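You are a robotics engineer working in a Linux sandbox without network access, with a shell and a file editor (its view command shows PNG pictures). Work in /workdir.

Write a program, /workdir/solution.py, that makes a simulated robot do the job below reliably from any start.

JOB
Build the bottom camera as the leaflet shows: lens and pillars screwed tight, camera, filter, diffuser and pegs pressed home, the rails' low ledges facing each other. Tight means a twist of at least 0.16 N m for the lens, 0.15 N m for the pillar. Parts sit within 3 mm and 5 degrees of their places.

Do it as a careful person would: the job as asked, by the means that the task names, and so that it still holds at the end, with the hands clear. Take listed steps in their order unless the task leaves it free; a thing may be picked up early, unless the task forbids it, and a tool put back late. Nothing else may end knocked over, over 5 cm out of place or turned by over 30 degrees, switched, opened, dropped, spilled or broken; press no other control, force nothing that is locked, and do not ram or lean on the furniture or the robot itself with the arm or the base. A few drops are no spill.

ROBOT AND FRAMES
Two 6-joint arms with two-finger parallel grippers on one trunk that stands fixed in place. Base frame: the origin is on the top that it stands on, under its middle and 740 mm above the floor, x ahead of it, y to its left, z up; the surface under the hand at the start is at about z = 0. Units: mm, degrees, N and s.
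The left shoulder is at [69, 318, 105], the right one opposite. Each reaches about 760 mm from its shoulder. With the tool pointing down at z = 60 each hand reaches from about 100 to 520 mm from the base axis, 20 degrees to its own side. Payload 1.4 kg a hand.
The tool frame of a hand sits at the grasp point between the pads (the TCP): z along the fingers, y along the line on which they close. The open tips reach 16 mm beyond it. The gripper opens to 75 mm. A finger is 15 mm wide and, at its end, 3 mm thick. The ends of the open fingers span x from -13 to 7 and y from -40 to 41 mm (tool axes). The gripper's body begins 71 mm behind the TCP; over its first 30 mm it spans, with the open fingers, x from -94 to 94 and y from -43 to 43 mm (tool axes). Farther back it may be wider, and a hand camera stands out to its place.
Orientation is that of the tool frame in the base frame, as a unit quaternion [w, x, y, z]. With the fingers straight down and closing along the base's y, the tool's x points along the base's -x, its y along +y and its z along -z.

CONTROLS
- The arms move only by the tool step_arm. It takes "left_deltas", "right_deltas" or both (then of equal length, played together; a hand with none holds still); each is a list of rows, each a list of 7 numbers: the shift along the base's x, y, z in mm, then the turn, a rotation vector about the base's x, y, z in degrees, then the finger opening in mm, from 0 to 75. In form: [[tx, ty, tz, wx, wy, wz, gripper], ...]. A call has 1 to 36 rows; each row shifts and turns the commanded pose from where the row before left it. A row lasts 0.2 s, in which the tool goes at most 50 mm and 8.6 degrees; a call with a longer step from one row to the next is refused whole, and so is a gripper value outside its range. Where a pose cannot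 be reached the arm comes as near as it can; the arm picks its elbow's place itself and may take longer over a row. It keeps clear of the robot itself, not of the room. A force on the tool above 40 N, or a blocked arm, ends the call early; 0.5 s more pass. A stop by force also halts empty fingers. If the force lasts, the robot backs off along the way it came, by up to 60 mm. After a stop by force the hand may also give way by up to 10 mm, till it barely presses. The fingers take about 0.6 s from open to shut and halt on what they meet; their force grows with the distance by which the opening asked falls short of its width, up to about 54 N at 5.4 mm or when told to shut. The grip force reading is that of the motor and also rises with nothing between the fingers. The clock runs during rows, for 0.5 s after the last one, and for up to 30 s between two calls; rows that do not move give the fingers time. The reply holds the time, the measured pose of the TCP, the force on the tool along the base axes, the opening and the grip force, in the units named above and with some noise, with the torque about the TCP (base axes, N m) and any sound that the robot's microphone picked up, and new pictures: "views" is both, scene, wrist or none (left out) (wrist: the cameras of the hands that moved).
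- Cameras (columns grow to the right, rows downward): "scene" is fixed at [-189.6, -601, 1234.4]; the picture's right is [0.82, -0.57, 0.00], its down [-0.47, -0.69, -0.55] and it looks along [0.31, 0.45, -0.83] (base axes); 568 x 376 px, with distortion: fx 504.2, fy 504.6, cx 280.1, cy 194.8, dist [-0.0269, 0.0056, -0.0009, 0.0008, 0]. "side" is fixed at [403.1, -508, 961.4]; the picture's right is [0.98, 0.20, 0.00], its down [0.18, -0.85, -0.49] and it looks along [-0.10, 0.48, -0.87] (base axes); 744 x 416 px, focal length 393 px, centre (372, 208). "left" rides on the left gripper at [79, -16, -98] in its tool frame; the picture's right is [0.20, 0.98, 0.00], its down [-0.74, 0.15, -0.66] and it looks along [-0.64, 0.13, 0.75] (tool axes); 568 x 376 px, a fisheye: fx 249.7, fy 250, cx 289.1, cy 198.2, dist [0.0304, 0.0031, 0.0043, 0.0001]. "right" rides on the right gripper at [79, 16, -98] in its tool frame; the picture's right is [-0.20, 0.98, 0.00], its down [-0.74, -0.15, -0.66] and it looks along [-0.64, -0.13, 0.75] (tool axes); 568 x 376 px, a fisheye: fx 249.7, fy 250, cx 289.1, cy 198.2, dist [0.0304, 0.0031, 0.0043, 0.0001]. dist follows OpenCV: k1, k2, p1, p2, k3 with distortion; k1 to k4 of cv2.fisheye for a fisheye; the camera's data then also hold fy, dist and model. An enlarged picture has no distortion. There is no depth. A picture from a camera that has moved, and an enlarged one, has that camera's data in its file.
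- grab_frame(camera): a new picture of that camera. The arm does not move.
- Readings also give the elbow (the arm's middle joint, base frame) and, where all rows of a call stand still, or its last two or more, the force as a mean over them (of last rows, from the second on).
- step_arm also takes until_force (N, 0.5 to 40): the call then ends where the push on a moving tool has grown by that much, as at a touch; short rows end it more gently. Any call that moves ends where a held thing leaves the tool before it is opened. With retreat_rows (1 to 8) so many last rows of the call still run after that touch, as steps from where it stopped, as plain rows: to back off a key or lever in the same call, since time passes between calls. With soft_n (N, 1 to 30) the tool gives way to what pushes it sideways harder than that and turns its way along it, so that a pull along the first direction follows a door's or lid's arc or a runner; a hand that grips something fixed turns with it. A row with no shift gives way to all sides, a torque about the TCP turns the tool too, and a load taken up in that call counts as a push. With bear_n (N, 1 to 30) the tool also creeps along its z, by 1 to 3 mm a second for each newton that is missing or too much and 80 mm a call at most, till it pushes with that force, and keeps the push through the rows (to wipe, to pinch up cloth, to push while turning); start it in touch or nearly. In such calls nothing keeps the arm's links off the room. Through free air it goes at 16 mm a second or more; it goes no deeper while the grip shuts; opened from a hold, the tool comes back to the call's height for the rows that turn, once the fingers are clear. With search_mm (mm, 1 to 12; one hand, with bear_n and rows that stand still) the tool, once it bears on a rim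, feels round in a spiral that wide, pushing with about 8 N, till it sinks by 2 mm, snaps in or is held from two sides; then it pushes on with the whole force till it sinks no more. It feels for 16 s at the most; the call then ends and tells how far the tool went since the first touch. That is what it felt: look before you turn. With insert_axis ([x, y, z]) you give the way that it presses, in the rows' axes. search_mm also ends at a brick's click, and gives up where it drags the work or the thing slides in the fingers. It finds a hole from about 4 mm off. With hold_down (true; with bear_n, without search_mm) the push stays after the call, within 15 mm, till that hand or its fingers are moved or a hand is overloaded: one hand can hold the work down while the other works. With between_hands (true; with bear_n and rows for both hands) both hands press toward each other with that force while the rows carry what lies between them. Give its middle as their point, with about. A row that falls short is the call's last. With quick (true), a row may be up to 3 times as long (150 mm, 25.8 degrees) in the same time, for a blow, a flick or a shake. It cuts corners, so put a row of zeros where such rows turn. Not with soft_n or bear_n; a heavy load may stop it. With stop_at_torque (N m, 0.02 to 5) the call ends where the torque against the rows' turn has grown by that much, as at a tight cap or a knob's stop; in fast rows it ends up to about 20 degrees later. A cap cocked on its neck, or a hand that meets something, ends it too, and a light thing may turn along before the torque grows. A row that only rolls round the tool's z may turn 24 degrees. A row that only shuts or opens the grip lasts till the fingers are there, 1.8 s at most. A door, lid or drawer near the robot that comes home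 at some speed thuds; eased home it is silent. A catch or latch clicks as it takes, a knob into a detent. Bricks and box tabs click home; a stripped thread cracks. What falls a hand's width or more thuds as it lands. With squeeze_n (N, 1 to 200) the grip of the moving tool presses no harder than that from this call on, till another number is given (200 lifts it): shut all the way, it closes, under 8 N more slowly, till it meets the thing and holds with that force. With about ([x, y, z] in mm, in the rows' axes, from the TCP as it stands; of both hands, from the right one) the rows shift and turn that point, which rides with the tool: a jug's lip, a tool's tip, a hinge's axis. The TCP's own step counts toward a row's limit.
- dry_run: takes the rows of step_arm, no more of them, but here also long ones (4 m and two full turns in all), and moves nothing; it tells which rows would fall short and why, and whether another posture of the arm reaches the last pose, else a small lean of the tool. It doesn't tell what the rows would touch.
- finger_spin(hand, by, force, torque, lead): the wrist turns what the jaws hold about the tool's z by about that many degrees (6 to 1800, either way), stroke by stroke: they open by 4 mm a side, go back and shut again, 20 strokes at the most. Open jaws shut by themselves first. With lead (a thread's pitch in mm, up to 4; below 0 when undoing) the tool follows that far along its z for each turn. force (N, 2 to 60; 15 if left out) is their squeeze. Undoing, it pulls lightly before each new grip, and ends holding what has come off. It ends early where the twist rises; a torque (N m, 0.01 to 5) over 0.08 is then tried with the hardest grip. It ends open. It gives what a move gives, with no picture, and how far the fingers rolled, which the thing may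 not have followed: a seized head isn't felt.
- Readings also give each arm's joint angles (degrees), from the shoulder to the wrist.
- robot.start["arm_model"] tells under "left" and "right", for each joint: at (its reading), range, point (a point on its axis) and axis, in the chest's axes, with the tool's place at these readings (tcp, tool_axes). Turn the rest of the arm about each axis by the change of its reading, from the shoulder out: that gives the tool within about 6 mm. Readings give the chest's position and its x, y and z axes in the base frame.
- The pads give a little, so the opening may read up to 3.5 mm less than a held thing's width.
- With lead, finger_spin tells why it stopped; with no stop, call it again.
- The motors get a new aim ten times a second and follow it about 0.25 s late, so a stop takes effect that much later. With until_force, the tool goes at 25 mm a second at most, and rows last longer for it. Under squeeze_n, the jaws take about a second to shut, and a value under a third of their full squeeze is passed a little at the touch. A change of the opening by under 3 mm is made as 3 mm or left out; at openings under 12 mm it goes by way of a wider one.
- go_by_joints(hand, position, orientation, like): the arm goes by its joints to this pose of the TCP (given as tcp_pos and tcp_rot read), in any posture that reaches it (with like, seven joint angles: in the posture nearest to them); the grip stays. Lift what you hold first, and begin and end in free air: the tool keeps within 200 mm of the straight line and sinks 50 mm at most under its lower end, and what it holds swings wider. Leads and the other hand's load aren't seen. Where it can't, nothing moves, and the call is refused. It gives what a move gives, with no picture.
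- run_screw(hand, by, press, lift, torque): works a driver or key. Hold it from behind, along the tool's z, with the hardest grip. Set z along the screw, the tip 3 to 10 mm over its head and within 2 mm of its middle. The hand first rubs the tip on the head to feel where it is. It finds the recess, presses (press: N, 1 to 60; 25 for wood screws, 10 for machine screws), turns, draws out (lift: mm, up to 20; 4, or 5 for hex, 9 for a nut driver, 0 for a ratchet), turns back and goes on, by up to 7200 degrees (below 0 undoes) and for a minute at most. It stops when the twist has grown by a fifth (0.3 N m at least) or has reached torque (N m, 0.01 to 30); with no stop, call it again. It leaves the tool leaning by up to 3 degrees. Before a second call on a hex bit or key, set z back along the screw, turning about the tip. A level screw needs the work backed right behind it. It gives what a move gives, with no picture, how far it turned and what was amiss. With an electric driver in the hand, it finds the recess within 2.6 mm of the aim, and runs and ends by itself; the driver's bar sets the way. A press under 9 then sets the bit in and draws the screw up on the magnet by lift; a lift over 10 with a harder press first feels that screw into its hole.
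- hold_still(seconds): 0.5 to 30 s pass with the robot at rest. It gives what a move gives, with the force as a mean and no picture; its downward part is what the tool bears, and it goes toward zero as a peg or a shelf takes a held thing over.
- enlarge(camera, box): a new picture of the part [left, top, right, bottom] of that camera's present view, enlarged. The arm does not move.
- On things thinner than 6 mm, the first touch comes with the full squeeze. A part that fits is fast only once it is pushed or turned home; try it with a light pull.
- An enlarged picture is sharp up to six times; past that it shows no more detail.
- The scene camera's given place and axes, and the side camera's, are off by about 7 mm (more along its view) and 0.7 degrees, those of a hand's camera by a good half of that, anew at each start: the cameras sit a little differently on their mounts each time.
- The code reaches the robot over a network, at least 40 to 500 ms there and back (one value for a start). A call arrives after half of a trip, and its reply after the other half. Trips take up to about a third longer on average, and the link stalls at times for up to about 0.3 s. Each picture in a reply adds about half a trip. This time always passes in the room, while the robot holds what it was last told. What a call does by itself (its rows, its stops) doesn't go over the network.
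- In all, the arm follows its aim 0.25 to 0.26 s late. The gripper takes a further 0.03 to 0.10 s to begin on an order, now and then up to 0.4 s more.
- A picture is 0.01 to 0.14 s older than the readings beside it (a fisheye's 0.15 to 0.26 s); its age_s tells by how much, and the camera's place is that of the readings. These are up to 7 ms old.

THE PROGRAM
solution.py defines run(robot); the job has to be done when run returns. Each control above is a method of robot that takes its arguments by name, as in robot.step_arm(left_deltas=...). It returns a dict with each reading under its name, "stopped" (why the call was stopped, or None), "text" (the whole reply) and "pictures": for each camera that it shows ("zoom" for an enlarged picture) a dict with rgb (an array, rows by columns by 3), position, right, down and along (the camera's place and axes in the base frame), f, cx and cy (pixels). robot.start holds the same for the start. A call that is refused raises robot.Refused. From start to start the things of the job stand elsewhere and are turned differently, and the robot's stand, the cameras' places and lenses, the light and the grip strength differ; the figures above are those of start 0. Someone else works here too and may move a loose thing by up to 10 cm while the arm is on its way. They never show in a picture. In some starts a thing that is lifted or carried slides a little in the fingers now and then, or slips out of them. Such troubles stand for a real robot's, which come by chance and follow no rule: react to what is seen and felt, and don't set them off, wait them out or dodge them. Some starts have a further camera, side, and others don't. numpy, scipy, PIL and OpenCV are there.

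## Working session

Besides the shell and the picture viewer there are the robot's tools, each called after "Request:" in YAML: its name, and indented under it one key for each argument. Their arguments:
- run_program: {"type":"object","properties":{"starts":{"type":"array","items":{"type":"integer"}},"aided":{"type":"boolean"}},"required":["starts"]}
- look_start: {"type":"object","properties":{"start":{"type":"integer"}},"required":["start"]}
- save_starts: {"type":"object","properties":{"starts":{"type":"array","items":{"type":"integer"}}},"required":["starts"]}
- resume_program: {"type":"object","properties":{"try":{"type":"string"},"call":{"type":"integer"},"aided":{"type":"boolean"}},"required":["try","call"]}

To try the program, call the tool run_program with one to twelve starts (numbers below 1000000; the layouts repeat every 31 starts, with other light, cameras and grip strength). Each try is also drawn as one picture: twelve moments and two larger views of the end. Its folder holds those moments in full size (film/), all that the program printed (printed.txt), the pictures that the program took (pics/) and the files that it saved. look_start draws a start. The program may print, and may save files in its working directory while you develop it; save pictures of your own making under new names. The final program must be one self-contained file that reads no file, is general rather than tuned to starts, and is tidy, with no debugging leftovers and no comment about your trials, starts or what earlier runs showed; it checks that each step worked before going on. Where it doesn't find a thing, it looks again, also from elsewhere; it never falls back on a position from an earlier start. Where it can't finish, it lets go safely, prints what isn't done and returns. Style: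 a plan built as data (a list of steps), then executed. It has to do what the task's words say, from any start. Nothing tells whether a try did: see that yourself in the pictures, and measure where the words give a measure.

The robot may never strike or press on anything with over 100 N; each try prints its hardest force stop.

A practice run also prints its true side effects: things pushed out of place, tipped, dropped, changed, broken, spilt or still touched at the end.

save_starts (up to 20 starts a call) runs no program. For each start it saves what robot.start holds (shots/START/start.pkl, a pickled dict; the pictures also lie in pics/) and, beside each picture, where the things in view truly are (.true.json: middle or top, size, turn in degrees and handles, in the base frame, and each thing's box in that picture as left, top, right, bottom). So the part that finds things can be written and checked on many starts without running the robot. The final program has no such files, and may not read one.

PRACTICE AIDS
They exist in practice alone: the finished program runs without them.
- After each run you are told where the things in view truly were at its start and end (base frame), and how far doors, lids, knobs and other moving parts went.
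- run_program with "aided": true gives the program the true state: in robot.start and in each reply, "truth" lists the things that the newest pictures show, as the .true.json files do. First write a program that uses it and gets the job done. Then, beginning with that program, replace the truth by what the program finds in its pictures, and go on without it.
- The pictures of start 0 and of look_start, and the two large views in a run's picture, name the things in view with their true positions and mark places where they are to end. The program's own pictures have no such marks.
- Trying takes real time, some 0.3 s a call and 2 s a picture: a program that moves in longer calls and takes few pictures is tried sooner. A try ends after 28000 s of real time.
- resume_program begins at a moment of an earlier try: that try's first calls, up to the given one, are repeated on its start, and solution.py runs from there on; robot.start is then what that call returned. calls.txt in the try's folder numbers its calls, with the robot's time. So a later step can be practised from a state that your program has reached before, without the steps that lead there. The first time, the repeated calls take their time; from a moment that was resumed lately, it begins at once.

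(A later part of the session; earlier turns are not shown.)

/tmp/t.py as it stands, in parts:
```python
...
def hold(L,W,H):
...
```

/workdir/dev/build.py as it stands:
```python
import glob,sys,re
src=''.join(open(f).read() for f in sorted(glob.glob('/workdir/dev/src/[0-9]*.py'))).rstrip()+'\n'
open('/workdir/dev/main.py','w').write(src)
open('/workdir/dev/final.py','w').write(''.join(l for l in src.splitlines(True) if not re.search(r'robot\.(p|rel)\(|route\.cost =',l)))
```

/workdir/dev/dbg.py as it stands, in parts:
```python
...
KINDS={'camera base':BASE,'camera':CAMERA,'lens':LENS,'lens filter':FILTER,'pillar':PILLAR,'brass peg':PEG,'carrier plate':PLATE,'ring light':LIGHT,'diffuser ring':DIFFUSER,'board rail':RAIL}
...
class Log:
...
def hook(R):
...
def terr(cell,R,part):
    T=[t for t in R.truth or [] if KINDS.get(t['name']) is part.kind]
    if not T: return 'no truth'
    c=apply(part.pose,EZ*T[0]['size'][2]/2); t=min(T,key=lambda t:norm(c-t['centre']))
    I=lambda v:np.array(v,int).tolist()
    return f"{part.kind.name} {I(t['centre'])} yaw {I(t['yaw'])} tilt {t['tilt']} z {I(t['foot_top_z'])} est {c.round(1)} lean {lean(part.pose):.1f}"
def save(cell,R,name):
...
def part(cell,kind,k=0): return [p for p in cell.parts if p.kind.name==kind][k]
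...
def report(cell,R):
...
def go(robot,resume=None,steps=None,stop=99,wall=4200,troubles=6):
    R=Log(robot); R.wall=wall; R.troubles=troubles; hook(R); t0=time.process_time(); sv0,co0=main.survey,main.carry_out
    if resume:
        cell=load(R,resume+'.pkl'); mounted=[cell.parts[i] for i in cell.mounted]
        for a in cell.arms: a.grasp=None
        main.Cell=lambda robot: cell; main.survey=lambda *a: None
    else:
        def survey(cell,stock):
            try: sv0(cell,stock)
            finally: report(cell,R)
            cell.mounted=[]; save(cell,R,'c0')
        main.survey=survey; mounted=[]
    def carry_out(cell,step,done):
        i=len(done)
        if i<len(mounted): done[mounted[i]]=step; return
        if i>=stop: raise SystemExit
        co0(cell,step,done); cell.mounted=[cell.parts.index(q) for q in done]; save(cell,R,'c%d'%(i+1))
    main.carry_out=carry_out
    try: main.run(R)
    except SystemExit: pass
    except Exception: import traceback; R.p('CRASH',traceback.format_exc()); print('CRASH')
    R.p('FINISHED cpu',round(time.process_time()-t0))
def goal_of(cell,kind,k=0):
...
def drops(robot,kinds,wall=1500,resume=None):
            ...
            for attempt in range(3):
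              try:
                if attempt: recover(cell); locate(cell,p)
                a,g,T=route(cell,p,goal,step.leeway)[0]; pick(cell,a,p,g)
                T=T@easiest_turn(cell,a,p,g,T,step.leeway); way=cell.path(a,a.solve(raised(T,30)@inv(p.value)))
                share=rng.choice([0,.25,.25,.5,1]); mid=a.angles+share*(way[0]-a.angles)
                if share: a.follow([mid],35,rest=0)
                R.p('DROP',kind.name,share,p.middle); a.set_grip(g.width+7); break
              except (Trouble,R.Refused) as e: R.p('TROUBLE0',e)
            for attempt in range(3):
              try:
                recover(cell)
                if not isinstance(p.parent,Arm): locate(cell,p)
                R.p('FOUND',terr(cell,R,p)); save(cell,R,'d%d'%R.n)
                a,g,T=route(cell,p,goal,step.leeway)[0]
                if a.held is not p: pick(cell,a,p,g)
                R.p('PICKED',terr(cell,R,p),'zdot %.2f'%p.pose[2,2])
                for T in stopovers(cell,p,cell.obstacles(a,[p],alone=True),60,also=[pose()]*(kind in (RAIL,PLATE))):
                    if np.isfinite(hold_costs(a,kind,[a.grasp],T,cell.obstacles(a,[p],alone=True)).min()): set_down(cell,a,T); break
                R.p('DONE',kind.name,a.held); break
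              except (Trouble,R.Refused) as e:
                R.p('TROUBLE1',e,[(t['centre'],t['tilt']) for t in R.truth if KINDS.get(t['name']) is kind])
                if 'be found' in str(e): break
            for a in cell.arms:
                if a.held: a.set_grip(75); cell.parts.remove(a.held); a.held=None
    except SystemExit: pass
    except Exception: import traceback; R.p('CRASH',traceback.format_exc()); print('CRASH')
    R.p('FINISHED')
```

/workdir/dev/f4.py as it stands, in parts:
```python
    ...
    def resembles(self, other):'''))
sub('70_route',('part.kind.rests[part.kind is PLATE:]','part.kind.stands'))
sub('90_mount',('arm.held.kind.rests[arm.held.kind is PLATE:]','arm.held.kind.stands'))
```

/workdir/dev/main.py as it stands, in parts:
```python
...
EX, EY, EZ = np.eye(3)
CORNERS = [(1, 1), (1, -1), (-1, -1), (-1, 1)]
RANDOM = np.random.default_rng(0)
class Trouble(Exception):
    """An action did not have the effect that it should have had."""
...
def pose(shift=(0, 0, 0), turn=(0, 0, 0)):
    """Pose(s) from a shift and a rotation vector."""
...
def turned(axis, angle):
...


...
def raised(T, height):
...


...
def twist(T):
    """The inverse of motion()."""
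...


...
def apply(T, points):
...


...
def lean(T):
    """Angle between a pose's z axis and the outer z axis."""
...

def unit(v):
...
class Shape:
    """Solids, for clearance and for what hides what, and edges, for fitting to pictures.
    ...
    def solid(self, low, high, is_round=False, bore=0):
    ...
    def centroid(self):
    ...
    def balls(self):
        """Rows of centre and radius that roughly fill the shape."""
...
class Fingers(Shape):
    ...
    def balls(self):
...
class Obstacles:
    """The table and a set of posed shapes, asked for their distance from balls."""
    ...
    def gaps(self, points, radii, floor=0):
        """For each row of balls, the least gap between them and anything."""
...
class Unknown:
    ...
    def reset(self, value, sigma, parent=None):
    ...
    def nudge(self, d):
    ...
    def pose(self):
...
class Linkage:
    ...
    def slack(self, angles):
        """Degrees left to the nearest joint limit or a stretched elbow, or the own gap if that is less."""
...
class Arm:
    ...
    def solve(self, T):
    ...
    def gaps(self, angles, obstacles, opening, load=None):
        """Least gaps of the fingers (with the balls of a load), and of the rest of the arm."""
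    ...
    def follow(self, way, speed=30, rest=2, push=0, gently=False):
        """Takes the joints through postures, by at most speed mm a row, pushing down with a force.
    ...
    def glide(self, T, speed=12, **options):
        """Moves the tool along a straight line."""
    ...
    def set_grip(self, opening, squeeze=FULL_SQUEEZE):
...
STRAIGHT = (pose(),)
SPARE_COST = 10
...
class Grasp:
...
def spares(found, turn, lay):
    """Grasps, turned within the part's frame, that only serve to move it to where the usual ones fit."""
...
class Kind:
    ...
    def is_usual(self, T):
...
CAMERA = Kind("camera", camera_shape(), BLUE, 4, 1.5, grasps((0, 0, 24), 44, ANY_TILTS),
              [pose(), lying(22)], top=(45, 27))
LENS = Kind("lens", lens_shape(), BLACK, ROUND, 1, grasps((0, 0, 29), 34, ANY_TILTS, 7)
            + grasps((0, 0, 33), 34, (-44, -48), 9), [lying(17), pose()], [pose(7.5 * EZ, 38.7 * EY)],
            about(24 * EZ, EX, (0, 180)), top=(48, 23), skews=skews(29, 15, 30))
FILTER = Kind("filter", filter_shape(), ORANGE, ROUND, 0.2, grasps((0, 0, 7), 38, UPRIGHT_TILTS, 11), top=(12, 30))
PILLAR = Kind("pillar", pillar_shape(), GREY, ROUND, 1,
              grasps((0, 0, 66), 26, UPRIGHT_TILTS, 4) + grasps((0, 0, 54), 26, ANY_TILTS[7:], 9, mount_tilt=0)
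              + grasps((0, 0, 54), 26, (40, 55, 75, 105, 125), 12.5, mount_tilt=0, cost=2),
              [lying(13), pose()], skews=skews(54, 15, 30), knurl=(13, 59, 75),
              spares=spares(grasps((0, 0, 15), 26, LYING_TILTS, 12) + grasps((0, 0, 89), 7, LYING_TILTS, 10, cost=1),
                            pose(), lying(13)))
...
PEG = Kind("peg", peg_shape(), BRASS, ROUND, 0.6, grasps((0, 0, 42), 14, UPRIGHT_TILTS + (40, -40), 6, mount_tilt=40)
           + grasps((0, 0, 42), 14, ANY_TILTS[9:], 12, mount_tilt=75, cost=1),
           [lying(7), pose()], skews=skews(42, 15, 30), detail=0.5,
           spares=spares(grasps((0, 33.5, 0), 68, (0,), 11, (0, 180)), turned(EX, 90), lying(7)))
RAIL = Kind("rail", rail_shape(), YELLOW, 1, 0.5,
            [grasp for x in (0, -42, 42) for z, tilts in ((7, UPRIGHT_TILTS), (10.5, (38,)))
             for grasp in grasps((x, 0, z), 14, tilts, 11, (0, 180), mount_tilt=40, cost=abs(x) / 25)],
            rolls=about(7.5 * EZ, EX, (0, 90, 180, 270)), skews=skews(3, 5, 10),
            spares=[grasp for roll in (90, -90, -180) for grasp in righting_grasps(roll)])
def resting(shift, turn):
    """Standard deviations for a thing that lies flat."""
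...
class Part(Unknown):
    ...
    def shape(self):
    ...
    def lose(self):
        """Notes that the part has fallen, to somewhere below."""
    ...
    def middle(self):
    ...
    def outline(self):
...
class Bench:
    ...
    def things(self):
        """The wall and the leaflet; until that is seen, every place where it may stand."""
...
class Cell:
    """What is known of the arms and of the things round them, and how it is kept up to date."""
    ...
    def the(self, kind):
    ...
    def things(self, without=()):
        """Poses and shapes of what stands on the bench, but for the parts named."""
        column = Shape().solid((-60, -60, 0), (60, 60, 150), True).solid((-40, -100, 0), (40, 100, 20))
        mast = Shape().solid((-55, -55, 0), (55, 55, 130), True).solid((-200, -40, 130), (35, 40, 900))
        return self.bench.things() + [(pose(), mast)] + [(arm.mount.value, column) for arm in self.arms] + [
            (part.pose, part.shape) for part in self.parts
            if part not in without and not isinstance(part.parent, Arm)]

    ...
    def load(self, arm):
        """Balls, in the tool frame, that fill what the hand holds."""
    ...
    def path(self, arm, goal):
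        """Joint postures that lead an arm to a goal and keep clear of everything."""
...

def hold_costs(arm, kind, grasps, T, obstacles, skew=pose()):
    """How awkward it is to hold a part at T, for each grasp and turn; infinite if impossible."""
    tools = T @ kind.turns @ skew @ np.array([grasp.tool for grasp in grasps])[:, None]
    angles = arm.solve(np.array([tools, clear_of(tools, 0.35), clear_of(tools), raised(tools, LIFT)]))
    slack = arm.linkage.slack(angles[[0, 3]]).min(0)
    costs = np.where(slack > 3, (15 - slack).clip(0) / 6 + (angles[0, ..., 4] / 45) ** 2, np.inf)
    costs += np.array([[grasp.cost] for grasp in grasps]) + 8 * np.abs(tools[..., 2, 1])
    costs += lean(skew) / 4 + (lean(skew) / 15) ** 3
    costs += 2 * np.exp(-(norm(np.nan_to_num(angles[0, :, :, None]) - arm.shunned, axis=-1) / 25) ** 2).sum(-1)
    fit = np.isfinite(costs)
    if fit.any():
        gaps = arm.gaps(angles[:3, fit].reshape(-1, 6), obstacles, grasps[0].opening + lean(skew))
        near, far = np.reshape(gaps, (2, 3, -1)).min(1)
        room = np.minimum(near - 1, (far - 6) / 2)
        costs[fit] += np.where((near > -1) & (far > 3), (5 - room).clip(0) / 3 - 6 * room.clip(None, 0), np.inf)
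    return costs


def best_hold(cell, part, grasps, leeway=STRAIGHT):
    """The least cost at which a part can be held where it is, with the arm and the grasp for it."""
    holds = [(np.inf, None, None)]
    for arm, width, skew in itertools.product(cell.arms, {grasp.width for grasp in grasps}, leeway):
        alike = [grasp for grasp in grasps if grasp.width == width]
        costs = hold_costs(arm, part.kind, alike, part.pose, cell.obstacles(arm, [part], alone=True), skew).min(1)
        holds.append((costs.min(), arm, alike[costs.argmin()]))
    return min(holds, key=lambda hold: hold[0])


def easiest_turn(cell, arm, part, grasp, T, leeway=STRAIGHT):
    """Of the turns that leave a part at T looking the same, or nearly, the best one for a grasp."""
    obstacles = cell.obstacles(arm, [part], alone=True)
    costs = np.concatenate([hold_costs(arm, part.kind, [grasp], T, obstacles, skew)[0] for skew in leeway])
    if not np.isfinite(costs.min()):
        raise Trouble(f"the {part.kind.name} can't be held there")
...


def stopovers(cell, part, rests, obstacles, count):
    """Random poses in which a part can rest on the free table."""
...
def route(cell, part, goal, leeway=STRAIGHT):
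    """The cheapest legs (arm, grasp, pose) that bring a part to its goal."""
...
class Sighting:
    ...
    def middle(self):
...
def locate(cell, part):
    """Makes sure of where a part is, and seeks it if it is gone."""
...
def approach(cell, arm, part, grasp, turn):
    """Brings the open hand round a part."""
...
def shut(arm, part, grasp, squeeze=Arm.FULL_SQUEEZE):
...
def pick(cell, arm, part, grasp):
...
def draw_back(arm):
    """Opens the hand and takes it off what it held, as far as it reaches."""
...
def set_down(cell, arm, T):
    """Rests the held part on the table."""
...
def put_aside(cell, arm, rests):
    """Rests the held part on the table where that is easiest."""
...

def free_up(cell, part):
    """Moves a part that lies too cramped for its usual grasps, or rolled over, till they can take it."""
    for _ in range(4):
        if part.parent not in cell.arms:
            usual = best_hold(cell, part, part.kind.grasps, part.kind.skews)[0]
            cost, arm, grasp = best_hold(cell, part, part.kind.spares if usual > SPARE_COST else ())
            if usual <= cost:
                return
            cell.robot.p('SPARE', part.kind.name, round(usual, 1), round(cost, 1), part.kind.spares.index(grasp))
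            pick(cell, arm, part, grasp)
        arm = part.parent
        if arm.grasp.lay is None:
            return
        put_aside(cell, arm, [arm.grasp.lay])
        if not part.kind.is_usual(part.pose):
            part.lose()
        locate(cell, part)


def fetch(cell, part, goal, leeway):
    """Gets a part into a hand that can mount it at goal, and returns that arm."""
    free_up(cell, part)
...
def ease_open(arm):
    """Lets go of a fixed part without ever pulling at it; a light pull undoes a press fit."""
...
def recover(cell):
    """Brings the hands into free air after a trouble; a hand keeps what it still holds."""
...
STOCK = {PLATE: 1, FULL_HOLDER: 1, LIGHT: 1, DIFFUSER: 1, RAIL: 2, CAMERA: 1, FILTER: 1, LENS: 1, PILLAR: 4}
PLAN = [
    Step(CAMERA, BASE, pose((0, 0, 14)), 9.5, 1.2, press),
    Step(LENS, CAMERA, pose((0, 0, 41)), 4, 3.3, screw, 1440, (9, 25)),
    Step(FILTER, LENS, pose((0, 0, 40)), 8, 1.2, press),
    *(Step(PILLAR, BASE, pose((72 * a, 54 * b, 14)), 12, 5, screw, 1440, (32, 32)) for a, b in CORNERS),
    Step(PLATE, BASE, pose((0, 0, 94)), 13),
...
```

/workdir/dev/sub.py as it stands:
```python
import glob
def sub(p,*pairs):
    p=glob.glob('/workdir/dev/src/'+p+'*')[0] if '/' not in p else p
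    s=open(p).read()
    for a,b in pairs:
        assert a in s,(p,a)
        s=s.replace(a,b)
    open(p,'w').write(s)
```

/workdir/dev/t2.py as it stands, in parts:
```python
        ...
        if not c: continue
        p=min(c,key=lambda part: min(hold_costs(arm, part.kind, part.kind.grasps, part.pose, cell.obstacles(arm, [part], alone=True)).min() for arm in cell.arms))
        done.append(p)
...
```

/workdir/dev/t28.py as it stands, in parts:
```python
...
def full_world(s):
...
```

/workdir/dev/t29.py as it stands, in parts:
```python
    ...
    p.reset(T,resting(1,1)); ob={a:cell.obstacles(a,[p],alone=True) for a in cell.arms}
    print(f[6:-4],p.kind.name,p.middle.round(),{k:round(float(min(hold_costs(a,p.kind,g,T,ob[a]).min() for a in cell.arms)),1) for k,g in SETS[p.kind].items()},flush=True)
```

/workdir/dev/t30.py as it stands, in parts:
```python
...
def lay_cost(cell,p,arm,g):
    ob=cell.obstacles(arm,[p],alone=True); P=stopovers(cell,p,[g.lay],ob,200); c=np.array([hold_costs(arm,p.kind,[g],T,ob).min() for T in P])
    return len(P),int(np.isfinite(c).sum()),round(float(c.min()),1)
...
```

View /workdir/pics/m.png

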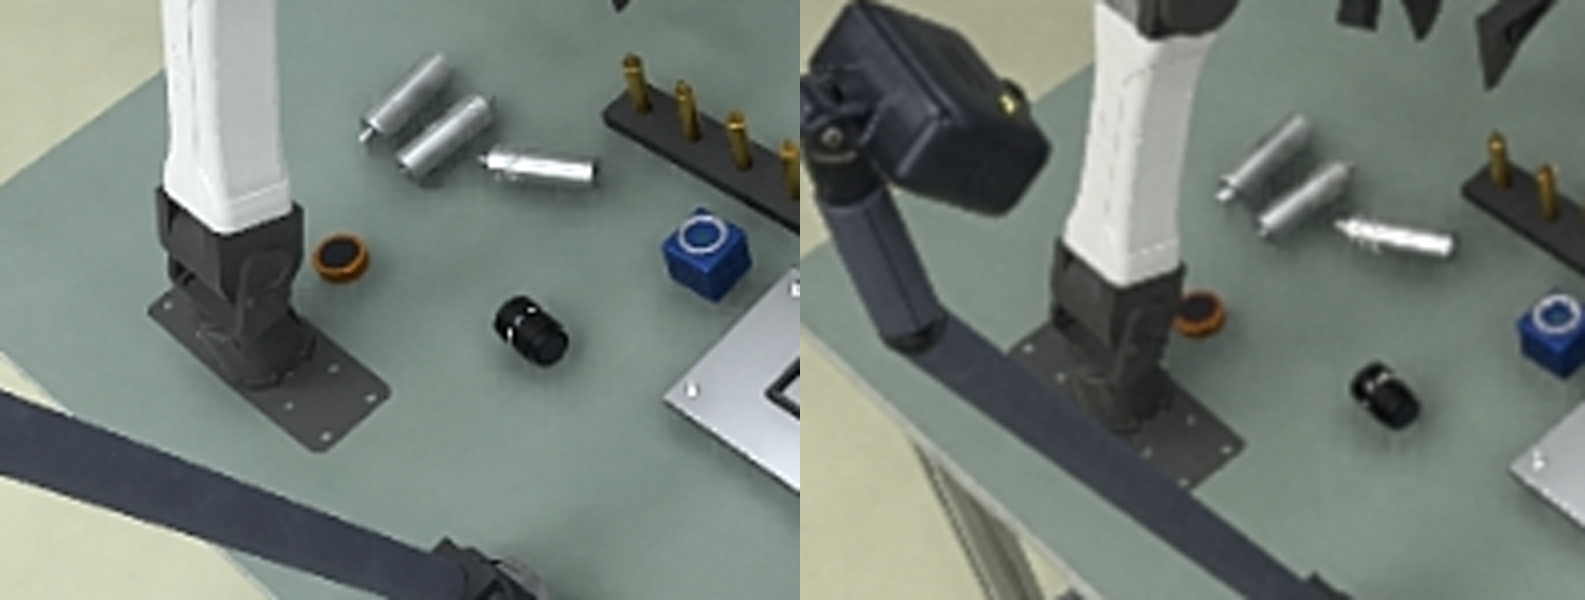

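```bash
cd /workdir/dev; cat > t35.py <<'EOF'
from t28 import *
import glob
def pushes(cell, part, arm, way, count=1500):
    obstacles = cell.obstacles(arm, [part], alone=True); along=unit(way); balls=part.shape.balls()
    itself = Obstacles([(part.pose, part.shape)], cell.bench)
    centre=apply(part.pose, part.shape.centroid())*(1,1,0)
    back=np.arange(0,70,2.); back=back[(itself.gaps((centre+5*EZ-np.outer(back,along))[:,None],np.zeros(1),floor=-99)>12).argmax()]
    tools = pose(centre-back*along+4*EZ) @ pose(turn=RANDOM.uniform(-50,50,(count,3))*(1,1,0)) @ turned(EZ,RANDOM.uniform(0,360,count)) @ turned(EY,180) @ pose((-1,0,-14))
    tools=raised(tools,3-apply(tools,np.array([(-5,0,14),(7,0,14)]))[...,2].min(1))
    shifts=np.array([22*EZ,0*EZ,way/2,way+8*along,way+22*EZ])
    angles=arm.solve(pose(shifts)[:,None]@tools); slack=arm.linkage.slack(angles).min(0); ok=slack>3
    if not ok.any(): return np.inf,0
    near,far=np.reshape(arm.gaps(angles[:,ok].reshape(-1,6),obstacles,0),(2,5,-1)).min(1)
    own=np.min(arm.gaps(angles[1,ok],itself,0),0)
    room=np.min([near,own,(far-4)/2,slack[ok]/3],0)
    cost=np.where(room>1,(5-room).clip(0)+3*(1-np.abs(tools[ok,:3,1]@along))+(180-lean(tools[ok]))/20,np.inf); i=cost.argmin()
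    return cost[i].round(1),int(np.isfinite(cost).sum()),angles[1,ok][i].round(),room[i].round(1),(180-lean(tools[ok][i])).round(),(tools[ok][i,:3,1]@along).round(1)
def show(cell,p,D=55):
    home=p.pose; B=p.shape.balls(); ob=Obstacles(cell.things([p]),cell.bench)
    for ang in range(0,360,20):
        way=D*turned(EZ,ang)[:3,0]; g=ob.gaps(apply(pose(np.outer((.3,.6,1),way))@home,B[:,:3]),B[:,3],floor=-99)
        if g.min()<2: continue
        p.value=pose(way)@home; c=best_hold(cell,p,[*p.kind.grasps,*p.kind.spares])[0]; p.value=home
        if np.isfinite(c): print('  ',ang,round(c,1),[pushes(cell,p,a,way) for a in cell.arms])
cell=full_world(23); cell.parts=[q for q in cell.parts if q.kind not in (LENS,CAMERA)]; p=cell.the(FILTER); show(cell,p); show(cell,p,75)
for f in ('0_13_0','15_7_1','3_13_2','4_11_2'):
    s,n,T=pickle.load(open(f'cramp/{f}.pkl','rb')); cell=full_world(s); done=[]
    for step in PLAN:
        c=[p for p in cell.parts if p.kind is step.kind and p not in done]
        if not c: continue
        p=c[0]; done.append(p)
        if len(done)==n: break
        p.reset(step.place,resting(1,1),part(cell,step.on.name))
    p.reset(T,resting(1,1)); print(f,p.kind.name,p.middle,round(np.degrees(np.arctan2(T[1,2],T[0,2])))); show(cell,p,40)
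EOF
time python t35.py
```

```text
   0 0.8 [(np.float64(inf), 0, array([   7.,   65., -120.,    4.,   -4.,   31.]), np.float64(-23.1), np.float64(51.0), np.float64(0.2)), (np.float64(inf), 0, array([ 75.,  36., -53.,  55.,  21.,  85.]), np.float64(-19.3), np.float64(43.0), np.float64(0.1))]
   20 2.6 [(np.float64(inf), 0, array([ -32.,   65., -123.,    4.,   22.,  -52.]), np.float64(-13.2), np.float64(57.0), np.float64(0.3)), (np.float64(inf), 0, array([ 71.,  34., -54.,  58.,  35.,  88.]), np.float64(-14.8), np.float64(49.0), np.float64(0.5))]
   40 0.9 [(np.float64(inf), 0, array([  12.,   66., -120.,    3.,  -14.,   44.]), np.float64(-18.4), np.float64(52.0), np.float64(0.6)), (np.float64(inf), 0, array([ 71.,  37., -62.,  65.,  35.,  90.]), np.float64(-12.3), np.float64(51.0), np.float64(0.7))]
   60 1.4 [(np.float64(inf), 0, array([ -34.,   73., -122.,    3.,   22.,  -64.]), np.float64(-5.0), np.float64(50.0), np.float64(0.4)), (np.float64(inf), 0, array([ 69.,  38., -67.,  72.,  37.,  85.]), np.float64(-10.9), np.float64(55.0), np.float64(0.7))]
   80 3.8 [(np.float64(6.5), 3, array([ -10.,   84., -124.,    7.,  -12.,   56.]), np.float64(1.6), np.float64(35.0), np.float64(0.5)), (np.float64(inf), 0, array([ 71.,  44., -73.,  70.,  25., 102.]), np.float64(-17.8), np.float64(47.0), np.float64(0.8))]
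   300 3.3 [(np.float64(inf), 0, array([  30.,   70., -117.,    2.,  -10.,   51.]), np.float64(-17.6), np.float64(46.0), np.float64(-0.6)), (np.float64(inf), 0, array([ 77.,  27., -31.,  38.,  10.,  96.]), np.float64(-21.6), np.float64(35.0), np.float64(-0.5))]
   320 1.8 [(np.float64(inf), 0, array([  16.,   62., -116.,    2.,   -2.,   35.]), np.float64(-25.0), np.float64(52.0), np.float64(-0.5)), (np.float64(inf), 0, array([ 73.,  31., -53.,  67.,  32.,  95.]), np.float64(-17.4), np.float64(53.0), np.float64(-0.2))]
   340 1.1 [(np.float64(inf), 0, array([ -20.,   71., -126.,    6.,   26.,  -53.]), np.float64(-14.1), np.float64(54.0), np.float64(-0.3)), (np.float64(inf), 0, array([ 69.,  20., -39.,  65.,  53.,  82.]), np.float64(-31.0), np.float64(66.0), np.float64(-0.1))]
   40 1.3 [(np.float64(inf), 0, array([ -31.,   64., -120.,    3.,   19.,  -41.]), np.float64(-19.3), np.float64(55.0), np.float64(0.6)), (inf, 0)]
   60 0.8 [(np.float64(inf), 0, array([   2.,   69., -119.,    3.,  -14.,   47.]), np.float64(-17.2), np.float64(48.0), np.float64(0.8)), (np.float64(inf), 0, array([ 72.,  44., -74.,  71.,  24., 107.]), np.float64(-12.5), np.float64(47.0), np.float64(0.8))]
   80 1.4 [(np.float64(6.3), 3, array([ -19.,   84., -124.,    9.,   -4.,   36.]), np.float64(1.1), np.float64(31.0), np.float64(0.7)), (np.float64(inf), 0, array([ 73.,  47., -79.,  75.,  19., 111.]), np.float64(-18.5), np.float64(46.0), np.float64(0.7))]
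   100 3.6 [(np.float64(6.2), 12, array([  -0.,   86., -123.,    6.,    9.,  -67.]), np.float64(1.8), np.float64(32.0), np.float64(0.5)), (np.float64(inf), 0, array([ 70.,  43., -66.,  65.,  50., -70.]), np.float64(-27.3), np.float64(61.0), np.float64(-0.7))]
   280 3.6 [(np.float64(6.2), 11, array([  22.,   87., -123.,    9.,   16.,  -49.]), np.float64(1.9), np.float64(32.0), np.float64(-0.5)), (np.float64(inf), 0, array([ 69.,  20., -34.,  58.,  43.,  93.]), np.float64(-27.0), np.float64(58.0), np.float64(-0.6))]
   300 1.9 [(np.float64(7.5), 1, array([  35.,   79., -121.,    3.,  -14.,   68.]), np.float64(1.3), np.float64(41.0), np.float64(-0.4)), (np.float64(inf), 0, array([ 71.,  24., -41.,  62.,  39.,  86.]), np.float64(-14.6), np.float64(57.0), np.float64(-0.5))]
   320 0.8 [(np.float64(inf), 0, array([  45.,   65., -117.,    1.,  -16.,   53.]), np.float64(-18.6), np.float64(53.0), np.float64(-0.5)), (np.float64(inf), 0, array([ 72.,  28., -45.,  60.,  33.,  83.]), np.float64(-15.0), np.float64(52.0), np.float64(-0.4))]
   340 0.8 [(np.float64(inf), 0, array([   3.,   69., -121.,    5.,    1.,   30.]), np.float64(-18.5), np.float64(47.0), np.float64(-0.0)), (np.float64(inf), 0, array([ 75.,  33., -49.,  55.,  24.,  86.]), np.float64(-21.3), np.float64(45.0), np.float64(-0.1))]
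0_13_0 peg [425.44 404.96   7.  ] -96
   120 1.5 [(np.float64(inf), 0, array([ 35.,  53., -85.,  28., -44., -63.]), np.float64(-13.6), np.float64(44.0), np.float64(0.3)), (inf, 0)]
   140 1.5 [(np.float64(inf), 0, array([ -1.,  66., -92.,  40.,  43., -53.]), np.float64(-6.7), np.float64(45.0), np.float64(1.0)), (inf, 0)]
   160 1.5 [(np.float64(inf), 0, array([  15.,   83., -141.,  109.,   13., -110.]), np.float64(-7.2), np.float64(53.0), np.float64(0.2)), (inf, 0)]
   180 1.5 [(np.float64(inf), 0, array([  11.,   80., -110.,   62.,   21.,  -57.]), np.float64(-8.2), np.float64(37.0), np.float64(0.9)), (inf, 0)]
   200 1.5 [(np.float64(inf), 0, array([  -3.,   73., -121.,   90.,   36.,   43.]), np.float64(-8.1), np.float64(54.0), np.float64(-0.4)), (inf, 0)]
   220 1.5 [(np.float64(inf), 0, array([ 44.,  48., -93.,  46., -64., -73.]), np.float64(-51.9), np.float64(64.0), np.float64(1.0)), (inf, 0)]
   240 1.5 [(np.float64(inf), 0, array([ 18.,  38., -41.,  -3.,  13., -28.]), np.float64(-6.2), np.float64(14.0), np.float64(-0.2)), (inf, 0)]
   260 1.5 [(np.float64(inf), 0, array([  13.,   78., -111.,   70.,   16.,   22.]), np.float64(-7.3), np.float64(40.0), np.float64(-0.9)), (inf, 0)]
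15_7_1 pillar [127.   348.41  13.  ] 113
   0 5.3 [(inf, 0), (inf, 0)]
   20 4.3 [(np.float64(inf), 0, array([  23.,   72., -122.,    6.,   -3.,   32.]), np.float64(-10.4), np.float64(44.0), np.float64(0.3)), (inf, 0)]
   40 3.8 [(np.float64(inf), 0, array([ -10.,   63., -122.,    3.,   21.,  -48.]), np.float64(-17.4), np.float64(58.0), np.float64(0.3)), (np.float64(inf), 0, array([ 75.,  34., -55.,  62.,  26.,  85.]), np.float64(-20.8), np.float64(48.0), np.float64(0.6))]
   60 6.4 [(np.float64(inf), 0, array([  27.,   60., -117.,    2.,  -11.,   32.]), np.float64(-31.0), np.float64(56.0), np.float64(0.6)), (np.float64(inf), 0, array([ 70.,  30., -55.,  69.,  43.,  91.]), np.float64(-24.8), np.float64(58.0), np.float64(0.7))]
   80 17.5 [(np.float64(inf), 0, array([  28.,   59., -118.,    1.,  -20.,   48.]), np.float64(-22.4), np.float64(60.0), np.float64(0.6)), (np.float64(inf), 0, array([ 75.,  45., -74.,  76.,  17.,  91.]), np.float64(-25.4), np.float64(49.0), np.float64(0.7))]
   320 17.2 [(inf, 0), (inf, 0)]
   340 15.7 [(inf, 0), (inf, 0)]
3_13_2 peg [300.94 169.52   7.  ] 127
   0 2.7 [(np.float64(inf), 0, array([ -73.,   60., -118.,   25.,   55.,   62.]), np.float64(-46.4), np.float64(61.0), np.float64(0.5)), (np.float64(inf), 0, array([ 77.,  51., -73.,  45., -21., -83.]), np.float64(-23.1), np.float64(31.0), np.float64(-0.3))]
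   20 2.2 [(np.float64(inf), 0, array([ -60.,   99., -137.,   54.,   28.,   85.]), np.float64(-23.8), np.float64(32.0), np.float64(0.2)), (np.float64(inf), 0, array([ 49.,  39., -55.,  19.,  34., 110.]), np.float64(-13.0), np.float64(35.0), np.float64(1.0))]
   40 2.3 [(np.float64(inf), 0, array([-57.,  53., -87.,   5.,  33.,  18.]), np.float64(-18.6), np.float64(43.0), np.float64(0.7)), (np.float64(inf), 0, array([ 50.,  47., -66.,  44.,  48., -36.]), np.float64(-18.0), np.float64(53.0), np.float64(-0.9))]
   60 3.1 [(np.float64(inf), 0, array([-48.,  64., -91.,  14.,  23.,   1.]), np.float64(-17.6), np.float64(26.0), np.float64(0.8)), (np.float64(inf), 0, array([ 79.,  54., -89.,  72., -34., -70.]), np.float64(-22.5), np.float64(49.0), np.float64(-0.7))]
   80 6.8 [(np.float64(inf), 0, array([-52.,  59., -87.,   4.,  17.,  68.]), np.float64(-20.6), np.float64(29.0), np.float64(-0.3)), (np.float64(inf), 0, array([ 64.,  57., -76.,  41.,   7., -97.]), np.float64(-22.1), np.float64(23.0), np.float64(-0.9))]
   100 11.7 [(np.float64(inf), 0, array([-14.,  60., -89.,  16., -32., -17.]), np.float64(-2.8), np.float64(34.0), np.float64(0.9)), (np.float64(inf), 0, array([  70.,   64., -115.,  107.,  -14.,  -82.]), np.float64(-28.4), np.float64(56.0), np.float64(-0.4))]
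   300 14.0 [(np.float64(4.0), 73, array([ -7.,  61., -91.,   5., -14., -24.]), np.float64(2.5), np.float64(29.0), np.float64(-1.0)), (np.float64(inf), 0, array([ 55.,  39., -51.,  36.,  51., -65.]), np.float64(-13.1), np.float64(55.0), np.float64(0.2))]
   320 6.8 [(np.float64(inf), 0, array([ -44.,   78., -108.,   18.,   33.,  -50.]), np.float64(-17.2), np.float64(35.0), np.float64(-0.6)), (np.float64(inf), 0, array([ 75.,  39., -45.,  31., -16., -18.]), np.float64(-17.4), np.float64(29.0), np.float64(-0.8))]
   340 4.0 [(np.float64(inf), 0, array([ -65.,   89., -131.,   46.,   39.,   47.]), np.float64(-25.3), np.float64(39.0), np.float64(0.9)), (np.float64(inf), 0, array([ 82.,  53., -92.,  90., -39., -36.]), np.float64(-24.9), np.float64(61.0), np.float64(-0.6))]
4_11_2 peg [ 408.27 -196.06    7.  ] 170
real	0m19.308s
user	0m18.097s
sys	0m1.069s
```

```bash
cd /workdir/dev; cat > f5.py <<'EOF'
from sub import sub
sub('6_world',
('''        column = Shape().solid((-60, -60, 0), (60, 60, 150), True).solid((-40, -100, 0), (40, 100, 20))
''','''        column = Shape().solid((-60, -60, 40), (60, 60, 150), True).solid((-45, -45, 0), (45, 45, 40), True)
        column.solid((-40, -100, 0), (40, 100, 20))
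'''))
sub('70_route',
('''def hold_costs(arm, kind, grasps, T, obstacles, skew=pose()):''','''def hold_costs(arm, turns, grasps, T, obstacles, skew=pose()):'''),
('tools = T @ kind.turns @ skew @','tools = T @ turns @ skew @'),
('''def best_hold(cell, part, grasps, leeway=STRAIGHT):
    """The least cost at which a part can be held where it is, with the arm and the grasp for it."""
    holds = [(np.inf, None, None)]
''','''def best_hold(cell, part, grasps, leeway=STRAIGHT, shift=(0, 0, 0)):
    """The least cost at which a part can be held where it is, with the arm and the grasp for it."""
    holds, T = [(np.inf, None, None)], pose(shift) @ part.pose
'''),
('hold_costs(arm, part.kind, alike, part.pose,','hold_costs(arm, part.kind, alike, T,'),
('hold_costs(arm, part.kind,','hold_costs(arm, part.kind.turns,'),
('''def easiest_turn(''','''def pushes(cell, part):
    """Ways in which shut fingertips can push a part to where it can be held: cost, arm, grasp and shift."""
    leans = pose(5.5 * EZ, RANDOM.uniform(-45, 45, (1500, 3)) * (1, 1, 0)) @ turned(EZ, RANDOM.uniform(0, 360, 1500))
    tips = [Grasp(T @ turned(EY, 180) @ pose((-1, 0, -14)), 0, lean(T) / 20 + 3 * abs(T[0, 0]), False, 0) for T in leans]
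    balls, others = part.shape.balls(), Obstacles(cell.things([part]), cell.bench)
    for turn, length in itertools.product(turned(EZ, range(0, 360, 15)), (50, 75)):
        shift = length * turn[:3, 0]
        passed = apply(pose(np.outer((0.3, 0.6, 1), shift)) @ part.pose, balls[:, :3])
        cost = best_hold(cell, part, part.kind.grasps, shift=shift)[0]
        if others.gaps(passed, balls[:, 3], floor=-99).min() < 2 or cost > SPARE_COST:
            continue
        behind = part.middle * (1, 1, 0) - np.outer(range(100), turn[:3, 0])
        gaps = Obstacles([(part.pose, part.shape)], cell.bench).gaps(behind[:, None] + 5 * EZ, np.zeros(1), floor=-99)
        start = pose(behind[(gaps > 11).argmax()]) @ turn
        for arm in cell.arms:
            costs = hold_costs(arm, STRAIGHT, tips, start, cell.obstacles(arm, alone=True)) + hold_costs(
                arm, STRAIGHT, tips, pose(shift) @ start, cell.obstacles(arm, [part], alone=True))
            if np.isfinite(costs.min()):
                tip = tips[costs.argmin()]
                yield cost + costs.min() + length / 25, arm, replace(tip, tool=inv(part.pose) @ start @ tip.tool), shift


def easiest_turn('''))
sub('8_hand',
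('hold_costs(arm, part.kind,','hold_costs(arm, part.kind.turns,'),
('''def free_up(cell, part):''','''def nudge(cell, part):
    """Pushes a part along the table, out of a place where no grasp can take it."""
    ways = [] if part.parent or part.outline()[:, 2].min() > 3 else list(pushes(cell, part))
    if not ways:
        raise Trouble(f"the {part.kind.name} is out of reach")
    _, arm, grasp, shift = min(ways, key=lambda way: way[0])
    cell.robot.p('NUDGE', part.kind.name, part.middle, arm.side, shift, len(ways), arm.solve(part.pose @ grasp.tool))
    approach(cell, arm, part, grasp, pose())
    arm.glide(pose(shift + 7 * unit(shift)) @ part.pose @ grasp.tool, 5)
    part.reset(pose(shift) @ part.pose, resting(6, 6))
    draw_back(arm)


def free_up(cell, part):'''),
('''    for _ in range(4):
        if part.parent not in cell.arms:
            usual = best_hold(cell, part, part.kind.grasps, part.kind.skews)[0]
            cost, arm, grasp = best_hold(cell, part, part.kind.spares if usual > SPARE_COST else ())
            if usual <= cost:
                return
            cell.robot.p('SPARE', part.kind.name, round(usual, 1), round(cost, 1), part.kind.spares.index(grasp))
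            pick(cell, arm, part, grasp)
        arm = part.parent
        if arm.grasp.lay is None:
            return
        put_aside(cell, arm, [arm.grasp.lay])
        if not part.kind.is_usual(part.pose):
            part.lose()
        locate(cell, part)
''','''    for _ in range(4):
        if part.parent in cell.arms:
            arm, grasp = part.parent, part.parent.grasp
        else:
            _, arm, grasp = min(best_hold(cell, part, part.kind.grasps, part.kind.skews),
                                best_hold(cell, part, part.kind.spares), key=lambda hold: hold[0])
        if not grasp:
            nudge(cell, part)
        elif grasp.lay is None:
            return
        else:
            cell.robot.p('SPARE', part.kind.name, arm.side, grasp.width, round(grasp.cost, 1))
            if arm.held is not part:
                pick(cell, arm, part, grasp)
            put_aside(cell, arm, [grasp.lay])
            if not part.kind.is_usual(part.pose):
                part.lose()
        locate(cell, part)
'''))
EOF
python f5.py; python build.py; sed -i 's/hold_costs(a,p.kind,/hold_costs(a,p.kind.turns,/g; s/hold_costs(arm, part.kind,/hold_costs(arm, part.kind.turns,/g; s/hold_costs(arm,p.kind,/hold_costs(arm,p.kind.turns,/g' t2.py t28.py t29.py t30.py
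cat > t36.py <<'EOF'
from t28 import *
def show(cell,p):
    t0=time.process_time(); W=sorted(pushes(cell,p),key=lambda w:w[0]); print(p.kind.name,p.middle.round(),len(W),round(time.process_time()-t0,1))
    for c,a,g,s in W[:4]:
        T=p.pose@g.tool; an=a.solve(T); print('  ',round(c,1),a.side,s.round(),an.round(),round(180-lean(T)),'y.d',round(T[:3,1]@unit(s),2),'slack',a.linkage.slack(an[None]).round(1),np.round(a.gaps(an[None],cell.obstacles(a,alone=True),0),1).ravel())
cell=full_world(23); cell.parts=[q for q in cell.parts if q.kind not in (LENS,CAMERA)]; p=cell.the(FILTER); show(cell,p)
p.value[0,3]-=5; show(cell,p); p.value[0,3]+=10; show(cell,p)
cell=full_world(23); p=cell.the(CAMERA); p.value[:2,3]=150,245; print(best_hold(cell,p,CAMERA.grasps)[0]); show(cell,p)
for f in ('0_13_0','15_7_1','3_13_2'):
    s,n,T=pickle.load(open(f'cramp/{f}.pkl','rb')); cell=full_world(s); done=[]
    for step in PLAN:
        c=[p for p in cell.parts if p.kind is step.kind and p not in done]
        if not c: continue
        p=c[0]; done.append(p)
        if len(done)==n: break
        p.reset(step.place,resting(1,1),part(cell,step.on.name))
    p.reset(T,resting(1,1)); show(cell,p)
EOF
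time python t36.py
```

```text
filter [145. 318.   6.] 5 4.0
   22.9 left [13. 48.  0.] [  -5.   84. -124.    8.  -11.   42.] 34 y.d 0.8 slack [14.8] [ 2.7 10.6]
   23.0 left [ 0. 75.  0.] [  -9.   83. -122.    8.   -9.   43.] 33 y.d 0.63 slack [19.4] [ 3.  18.7]
   23.7 left [19. 72.  0.] [ -18.   85. -124.    8.   -6.   48.] 33 y.d 0.63 slack [5.7] [ 3.  24.5]
   26.8 left [ 19. -72.   0.] [  20.   93. -127.    9.   17.  -56.] 29 y.d -0.48 slack [4.2] [ 2.3 30. ]
filter [140. 318.   6.] 3 2.9
   23.4 left [19. 72.  0.] [ -11.   83. -124.    8.   -9.   43.] 34 y.d 0.76 slack [7.8] [ 2.8 12.3]
   23.4 left [ 0. 75.  0.] [ -10.   85. -124.    8.   -9.   41.] 32 y.d 0.65 slack [14.5] [3.  9.8]
   37.3 left [ 19. -72.   0.] [   9.   81. -123.    6.   23.  -59.] 42 y.d -0.53 slack [7.6] [ 0.1 14.7]
filter [150. 318.   6.] 13 3.2
   22.3 left [ 0. 75.  0.] [ -18.   89. -125.   10.   -5.   42.] 25 y.d 0.53 slack [11.9] [ 3.3 13. ]
   22.3 left [ 19. -72.   0.] [  23.   90. -124.   11.   12.  -40.] 27 y.d -0.67 slack [9.6] [ 3.4 23.7]
   23.0 left [ 25. -43.   0.] [  19.   85. -124.    9.   15.  -43.] 33 y.d -0.79 slack [7.8] [ 2.6 13.4]
   23.2 left [ 38. -65.   0.] [  26.   87. -124.    9.   12.  -45.] 30 y.d -0.73 slack [3.1] [ 2.9 21.1]
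inf
camera [150. 245.  23.] 8 4.6
   17.3 left [-25. -43.   0.] [   1.   81. -118.   10.   -1.  -26.] 27 y.d -0.58 slack [10.5] [ 1.  12.2]
   19.4 right [35. 35.  0.] [ 82.  50. -62.  34.  -9.  66.] 24 y.d 0.45 slack [7.2] [ 3.3 16.6]
   21.3 left [-13. -48.   0.] [   4.   87. -123.    8.    3.  -58.] 28 y.d -0.27 slack [12.7] [ 2.4 19.6]
   21.8 left [35. 35.  0.] [ -38.   81. -120.    7.    1.  -49.] 32 y.d 0.58 slack [16.4] [ 1.9 15.3]
peg [425. 405.   7.] 4 6.2
   9.7 left [-19.  72.   0.] [  9.  55. -69.  16.  -1.  10.] 2 y.d 0.96 slack [27.4] [ 1.5 30. ]
   9.8 left [-13.  48.   0.] [  9.  55. -69.  16.  -1.  10.] 2 y.d 0.96 slack [27.4] [ 1.5 30. ]
   12.8 left [ -0. -50.   0.] [ 30.  65. -86.  26.  -3. -91.] 6 y.d 0.53 slack [26.6] [ 1.1 20.1]
   13.8 left [ -0. -75.   0.] [ 30.  65. -86.  26.  -3. -91.] 6 y.d 0.53 slack [26.6] [ 1.1 20.1]
pillar [127. 348.  13.] 1 2.7
   26.9 left [ 19. -72.   0.] [  46.   73. -114.    4.    0.   51.] 37 y.d -0.86 slack [13.1] [ 2.6 21.4]
peg [301. 170.   7.] 2 19.6
   12.8 left [ 38. -65.   0.] [ -4.  65. -96.  10. -16. -34.] 27 y.d -1.0 slack [21.4] [ 2.3 21.4]
   16.7 left [-19.  72.   0.] [-16.  55. -81.   7. -24. -31.] 30 y.d 0.98 slack [19.2] [ 1.1 15.1]
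real	0m47.491s
user	0m45.883s
sys	0m1.600s
```

```bash
cd /workdir/dev; cat > f6.py <<'EOF'
from sub import sub
sub('70_route',
('''def pushes(cell, part):
    """Ways in which shut fingertips can push a part to where it can be held: cost, arm, grasp and shift."""
    leans = pose(5.5 * EZ, RANDOM.uniform(-45, 45, (1500, 3)) * (1, 1, 0)) @ turned(EZ, RANDOM.uniform(0, 360, 1500))
    tips = [Grasp(T @ turned(EY, 180) @ pose((-1, 0, -14)), 0, lean(T) / 20 + 3 * abs(T[0, 0]), False, 0) for T in leans]
    balls, others = part.shape.balls(), Obstacles(cell.things([part]), cell.bench)
''','''def pushers(count):
    """Random poses of shut fingertips that are just over the table, and lead at the origin along x."""
    tools = pose(turn=RANDOM.uniform(-45, 45, (count, 3)) * (1, 1, 0)) \\
        @ turned(EZ, RANDOM.uniform(0, 360, count)) @ turned(EY, 180)
    for T, corners in zip(tools, apply(tools, np.array([(1 + 6 * a, 3 * b, 14) for a, b in CORNERS]))):
        x, y, _ = np.average(corners, 0, np.exp(corners[:, 0] / 1.5))
        yield Grasp(pose((-x, -y, 2.5 - corners[:, 2].min())) @ T, 0, (180 - lean(T)) / 20 + 3 * abs(T[0, 0]), False, 0)


def pushes(cell, part):
    """Ways in which shut fingertips can push a part to where it can be held: cost, arm, grasp and shift."""
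    tips, balls, others = list(pushers(2000)), part.shape.balls(), Obstacles(cell.things([part]), cell.bench)
'''),('(gaps > 11)','(gaps > 7)'))
EOF
python f6.py; python build.py; python t36.py 2>&1 | head -22
cat >> dbg.py <<'EOF'
def lay_at(cell,R,p,rest,G=None):
    best=(np.inf,); G=G or p.kind.grasps
    for a in cell.arms:
        ob=cell.obstacles(a,[p],alone=True)
        first=np.min([hold_costs(a,p.kind.turns,G,p.pose,ob,sk).min(1) for sk in (p.kind.skews if G[0].lay is None else STRAIGHT)],0)
        ok=np.flatnonzero(np.isfinite(first)); H=[G[i] for i in ok]
        for T in stopovers(cell,p,[rest],ob,200) if H else ():
            c=first[ok]+hold_costs(a,p.kind.turns,H,T,ob).min(1)
            if c.min()<best[0]: best=(c.min(),a,H[c.argmin()],T)
    if len(best)==1: raise Trouble('no lay')
    _,a,g,T=best; R.p('LAY',p.kind.name,round(best[0],1),a.side,twist(T).round()); pick(cell,a,p,g); set_down(cell,a,T)
def rolled(angle,h):
    T=turned(EX,angle); return raised(T,h-apply(T,RAIL.shape.corners())[:,2].min())
def truths(R,kind): return [(t['centre'],t['size'],t['yaw'],t['tilt'],t['foot_top_z']) for t in R.truth if KINDS.get(t['name']) is kind]
def odd(robot,jobs,wall=6000):
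    R=Log(robot); R.wall=wall; hook(R)
    def trying(f,p,n=3):
        for attempt in range(n):
            try:
                if attempt:
                    recover(cell)
                    if p.parent not in cell.arms: locate(cell,p)
                f(); return True
            except (Trouble,R.Refused) as e: R.p('TROUBLE1',e,truths(R,p.kind))
    try:
        cell=Cell(R)
        try: survey(cell,STOCK)
        finally: report(cell,R)
        cell.mounted=[]; save(cell,R,'c0')
        for kind,k,what in jobs:
            p=[q for q in cell.parts if q.kind is kind][k]; R.p('JOB',kind.name,what)
            def spoil():
                if p.parent in cell.arms: put_aside(cell,p.parent,p.kind.stands)
                if what in (65,-65): lay_at(cell,R,p,rolled(what,14)); p.lose()
                if what==180:
                    lay_at(cell,R,p,rolled(-65,14)); p.lose(); locate(cell,p); lay_at(cell,R,p,rolled(-148,2),[g for g in RAIL.spares if g.width==10]); p.lose()
                if what=='tilt': lay_at(cell,R,p,raised(LENS.falls[0],1)); p.lose()
                if what=='flip': lay_at(cell,R,p,LENS.rolls[1]); p.lose()
                if what=='lie': lay_at(cell,R,p,p.kind.rests[0])
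            if what not in ('pin','low','nudge') and not trying(spoil,p): continue
            def right():
                if p.parent not in cell.arms:
                    locate(cell,p); R.p('FOUND',twist(p.pose),truths(R,kind))
                    if what=='nudge': nudge(cell,p); locate(cell,p); R.p('NUDGED',p.middle,truths(R,kind))
                    if what in ('lie','pin','low'):
                        _,a,g=best_hold(cell,p,[g for g in kind.spares if what=='lie' or g.width==(7 if what=='pin' else 26)])
                        if g: R.p('FORCED SPARE'); pick(cell,a,p,g)
                free_up(cell,p); R.p('FREED',twist(p.pose),truths(R,kind)); save(cell,R,'d%d'%R.n)
                if p.parent not in cell.arms:
                    goal,step=goal_of(cell,kind,k); a,g,T=route(cell,p,goal,step.leeway)[0]; pick(cell,a,p,g)
                R.p('PICKED',twist(p.pose),truths(R,kind)); put_aside(cell,p.parent,kind.stands); R.p('DONE',kind.name,what)
            trying(right,p,4)
            for a in cell.arms:
                if a.held: a.set_grip(75); a.held.lose(); a.held=None
    except SystemExit: pass
    except Exception: import traceback; R.p('CRASH',traceback.format_exc()); print('CRASH')
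    R.p('FINISHED')
def with_pop(after):
    co=main.carry_out
    def carry_out(cell,step,done):
        if len(done)==after:
            R=cell.robot; p=cell.the(LENS)
            try:
                _,a,g=best_hold(cell,p,[g for g in LENS.grasps if g.mounts]); approach(cell,a,p,g,easiest_turn(cell,a,p,g,p.pose)); shut(a,p,g); q=a.angles.copy()
                for f in (3,6,9,12):
                    a.follow([q],5,push=-f); R.p('PULL',f,cell.loose)
                    if cell.loose: break
                ease_open(a); draw_back(a)
            except Trouble as e: R.p('TROUBLE0',e); recover(cell)
        co(cell,step,done)
    main.carry_out=carry_out
EOF
cat > ../solution.py <<'EOF'
import sys; sys.path.insert(0,'/workdir/dev')
from dbg import *
def run(robot):
    s=int(os.getcwd().split('start')[-1])
    if s==32: return odd(robot,[(RAIL,0,65),(LENS,0,'tilt'),(PEG,0,'lie'),(RAIL,1,180),(PILLAR,0,'pin'),(FILTER,0,'nudge'),(LENS,0,'flip'),(RAIL,0,-65),(PEG,1,'lie')],6300)
    if s==35: return odd(robot,[(RAIL,0,-65),(LENS,0,'flip'),(PILLAR,0,'low'),(PEG,0,'lie'),(RAIL,1,65),(LENS,0,'tilt'),(PILLAR,1,'nudge'),(RAIL,0,180),(PILLAR,2,'pin')],6300)
    if s==41: with_pop(2)
    go(robot,wall=7200,troubles=10)
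EOF
```

```text
filter [145. 318.   6.] 7 5.0
   22.0 left [19. 72.  0.] [ -30.   82. -124.    8.    0.   36.] 34 y.d 0.65 slack [4.6] [ 3.2 12.1]
   23.9 left [13. 48.  0.] [ -17.   85. -124.    9.   -5.   37.] 30 y.d 0.78 slack [9.7] [3.1 5.4]
   24.0 left [ 0. 75.  0.] [ -10.   90. -125.   10.  -10.   47.] 27 y.d 0.54 slack [9.] [ 2.9 15.3]
   24.6 left [ 19. -72.   0.] [  18.   86. -123.   10.   16.  -39.] 31 y.d -0.73 slack [5.6] [ 3.  15.5]
filter [140. 318.   6.] 5 4.0
   23.2 left [ 0. 75.  0.] [ -12.   84. -123.    8.   -8.   40.] 31 y.d 0.64 slack [14.9] [ 3.1 10.7]
   25.0 left [19. 72.  0.] [  -6.   88. -126.    9.  -12.   44.] 31 y.d 0.78 slack [7.7] [3.  5.5]
   25.8 left [ 38. -65.   0.] [  10.   86. -126.    9.   21.  -46.] 37 y.d -0.78 slack [5.9] [ 1.1 16.1]
   26.2 left [ 19. -72.   0.] [  21.   86. -124.   10.   15.  -40.] 32 y.d -0.68 slack [6.9] [ 3.  14.8]
filter [150. 318.   6.] 13 4.8
   20.2 left [13. 48.  0.] [ -26.   80. -122.    8.    0.   32.] 34 y.d 0.75 slack [9.4] [ 3.1 11.3]
   20.9 left [19. 72.  0.] [ -25.   85. -124.    9.   -3.   43.] 31 y.d 0.63 slack [9.9] [ 3.1 19.6]
   21.2 left [ 0. 75.  0.] [ -15.   83. -121.    9.   -6.   38.] 31 y.d 0.63 slack [18.4] [ 3.1 16.9]
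   21.2 left [ 53. -53.   0.] [  21.   87. -124.    9.   13.  -41.] 31 y.d -0.87 slack [3.6] [ 2.7 13.6]
inf
camera [150. 245.  23.] 13 4.2
   18.0 left [-25. -43.   0.] [  -7.   90. -122.   13.    7.  -36.] 21 y.d -0.54 slack [14.9] [ 2.7 28.4]
   20.2 left [-19. -72.   0.] [  -0.   93. -125.   12.    4.  -44.] 21 y.d -0.54 slack [14.8] [ 0.7 28.4]
   20.6 left [-13. -48.   0.] [  -0.   93. -125.   12.    4.  -44.] 21 y.d -0.54 slack [14.8] [ 0.7 28.4]
   21.2 left [35. 35.  0.] [ -48.   96. -127.   11.    8.  -60.] 21 y.d 0.54 slack [4.4] [ 2.6 30. ]
peg [425. 405.   7.] 6 8.3
```

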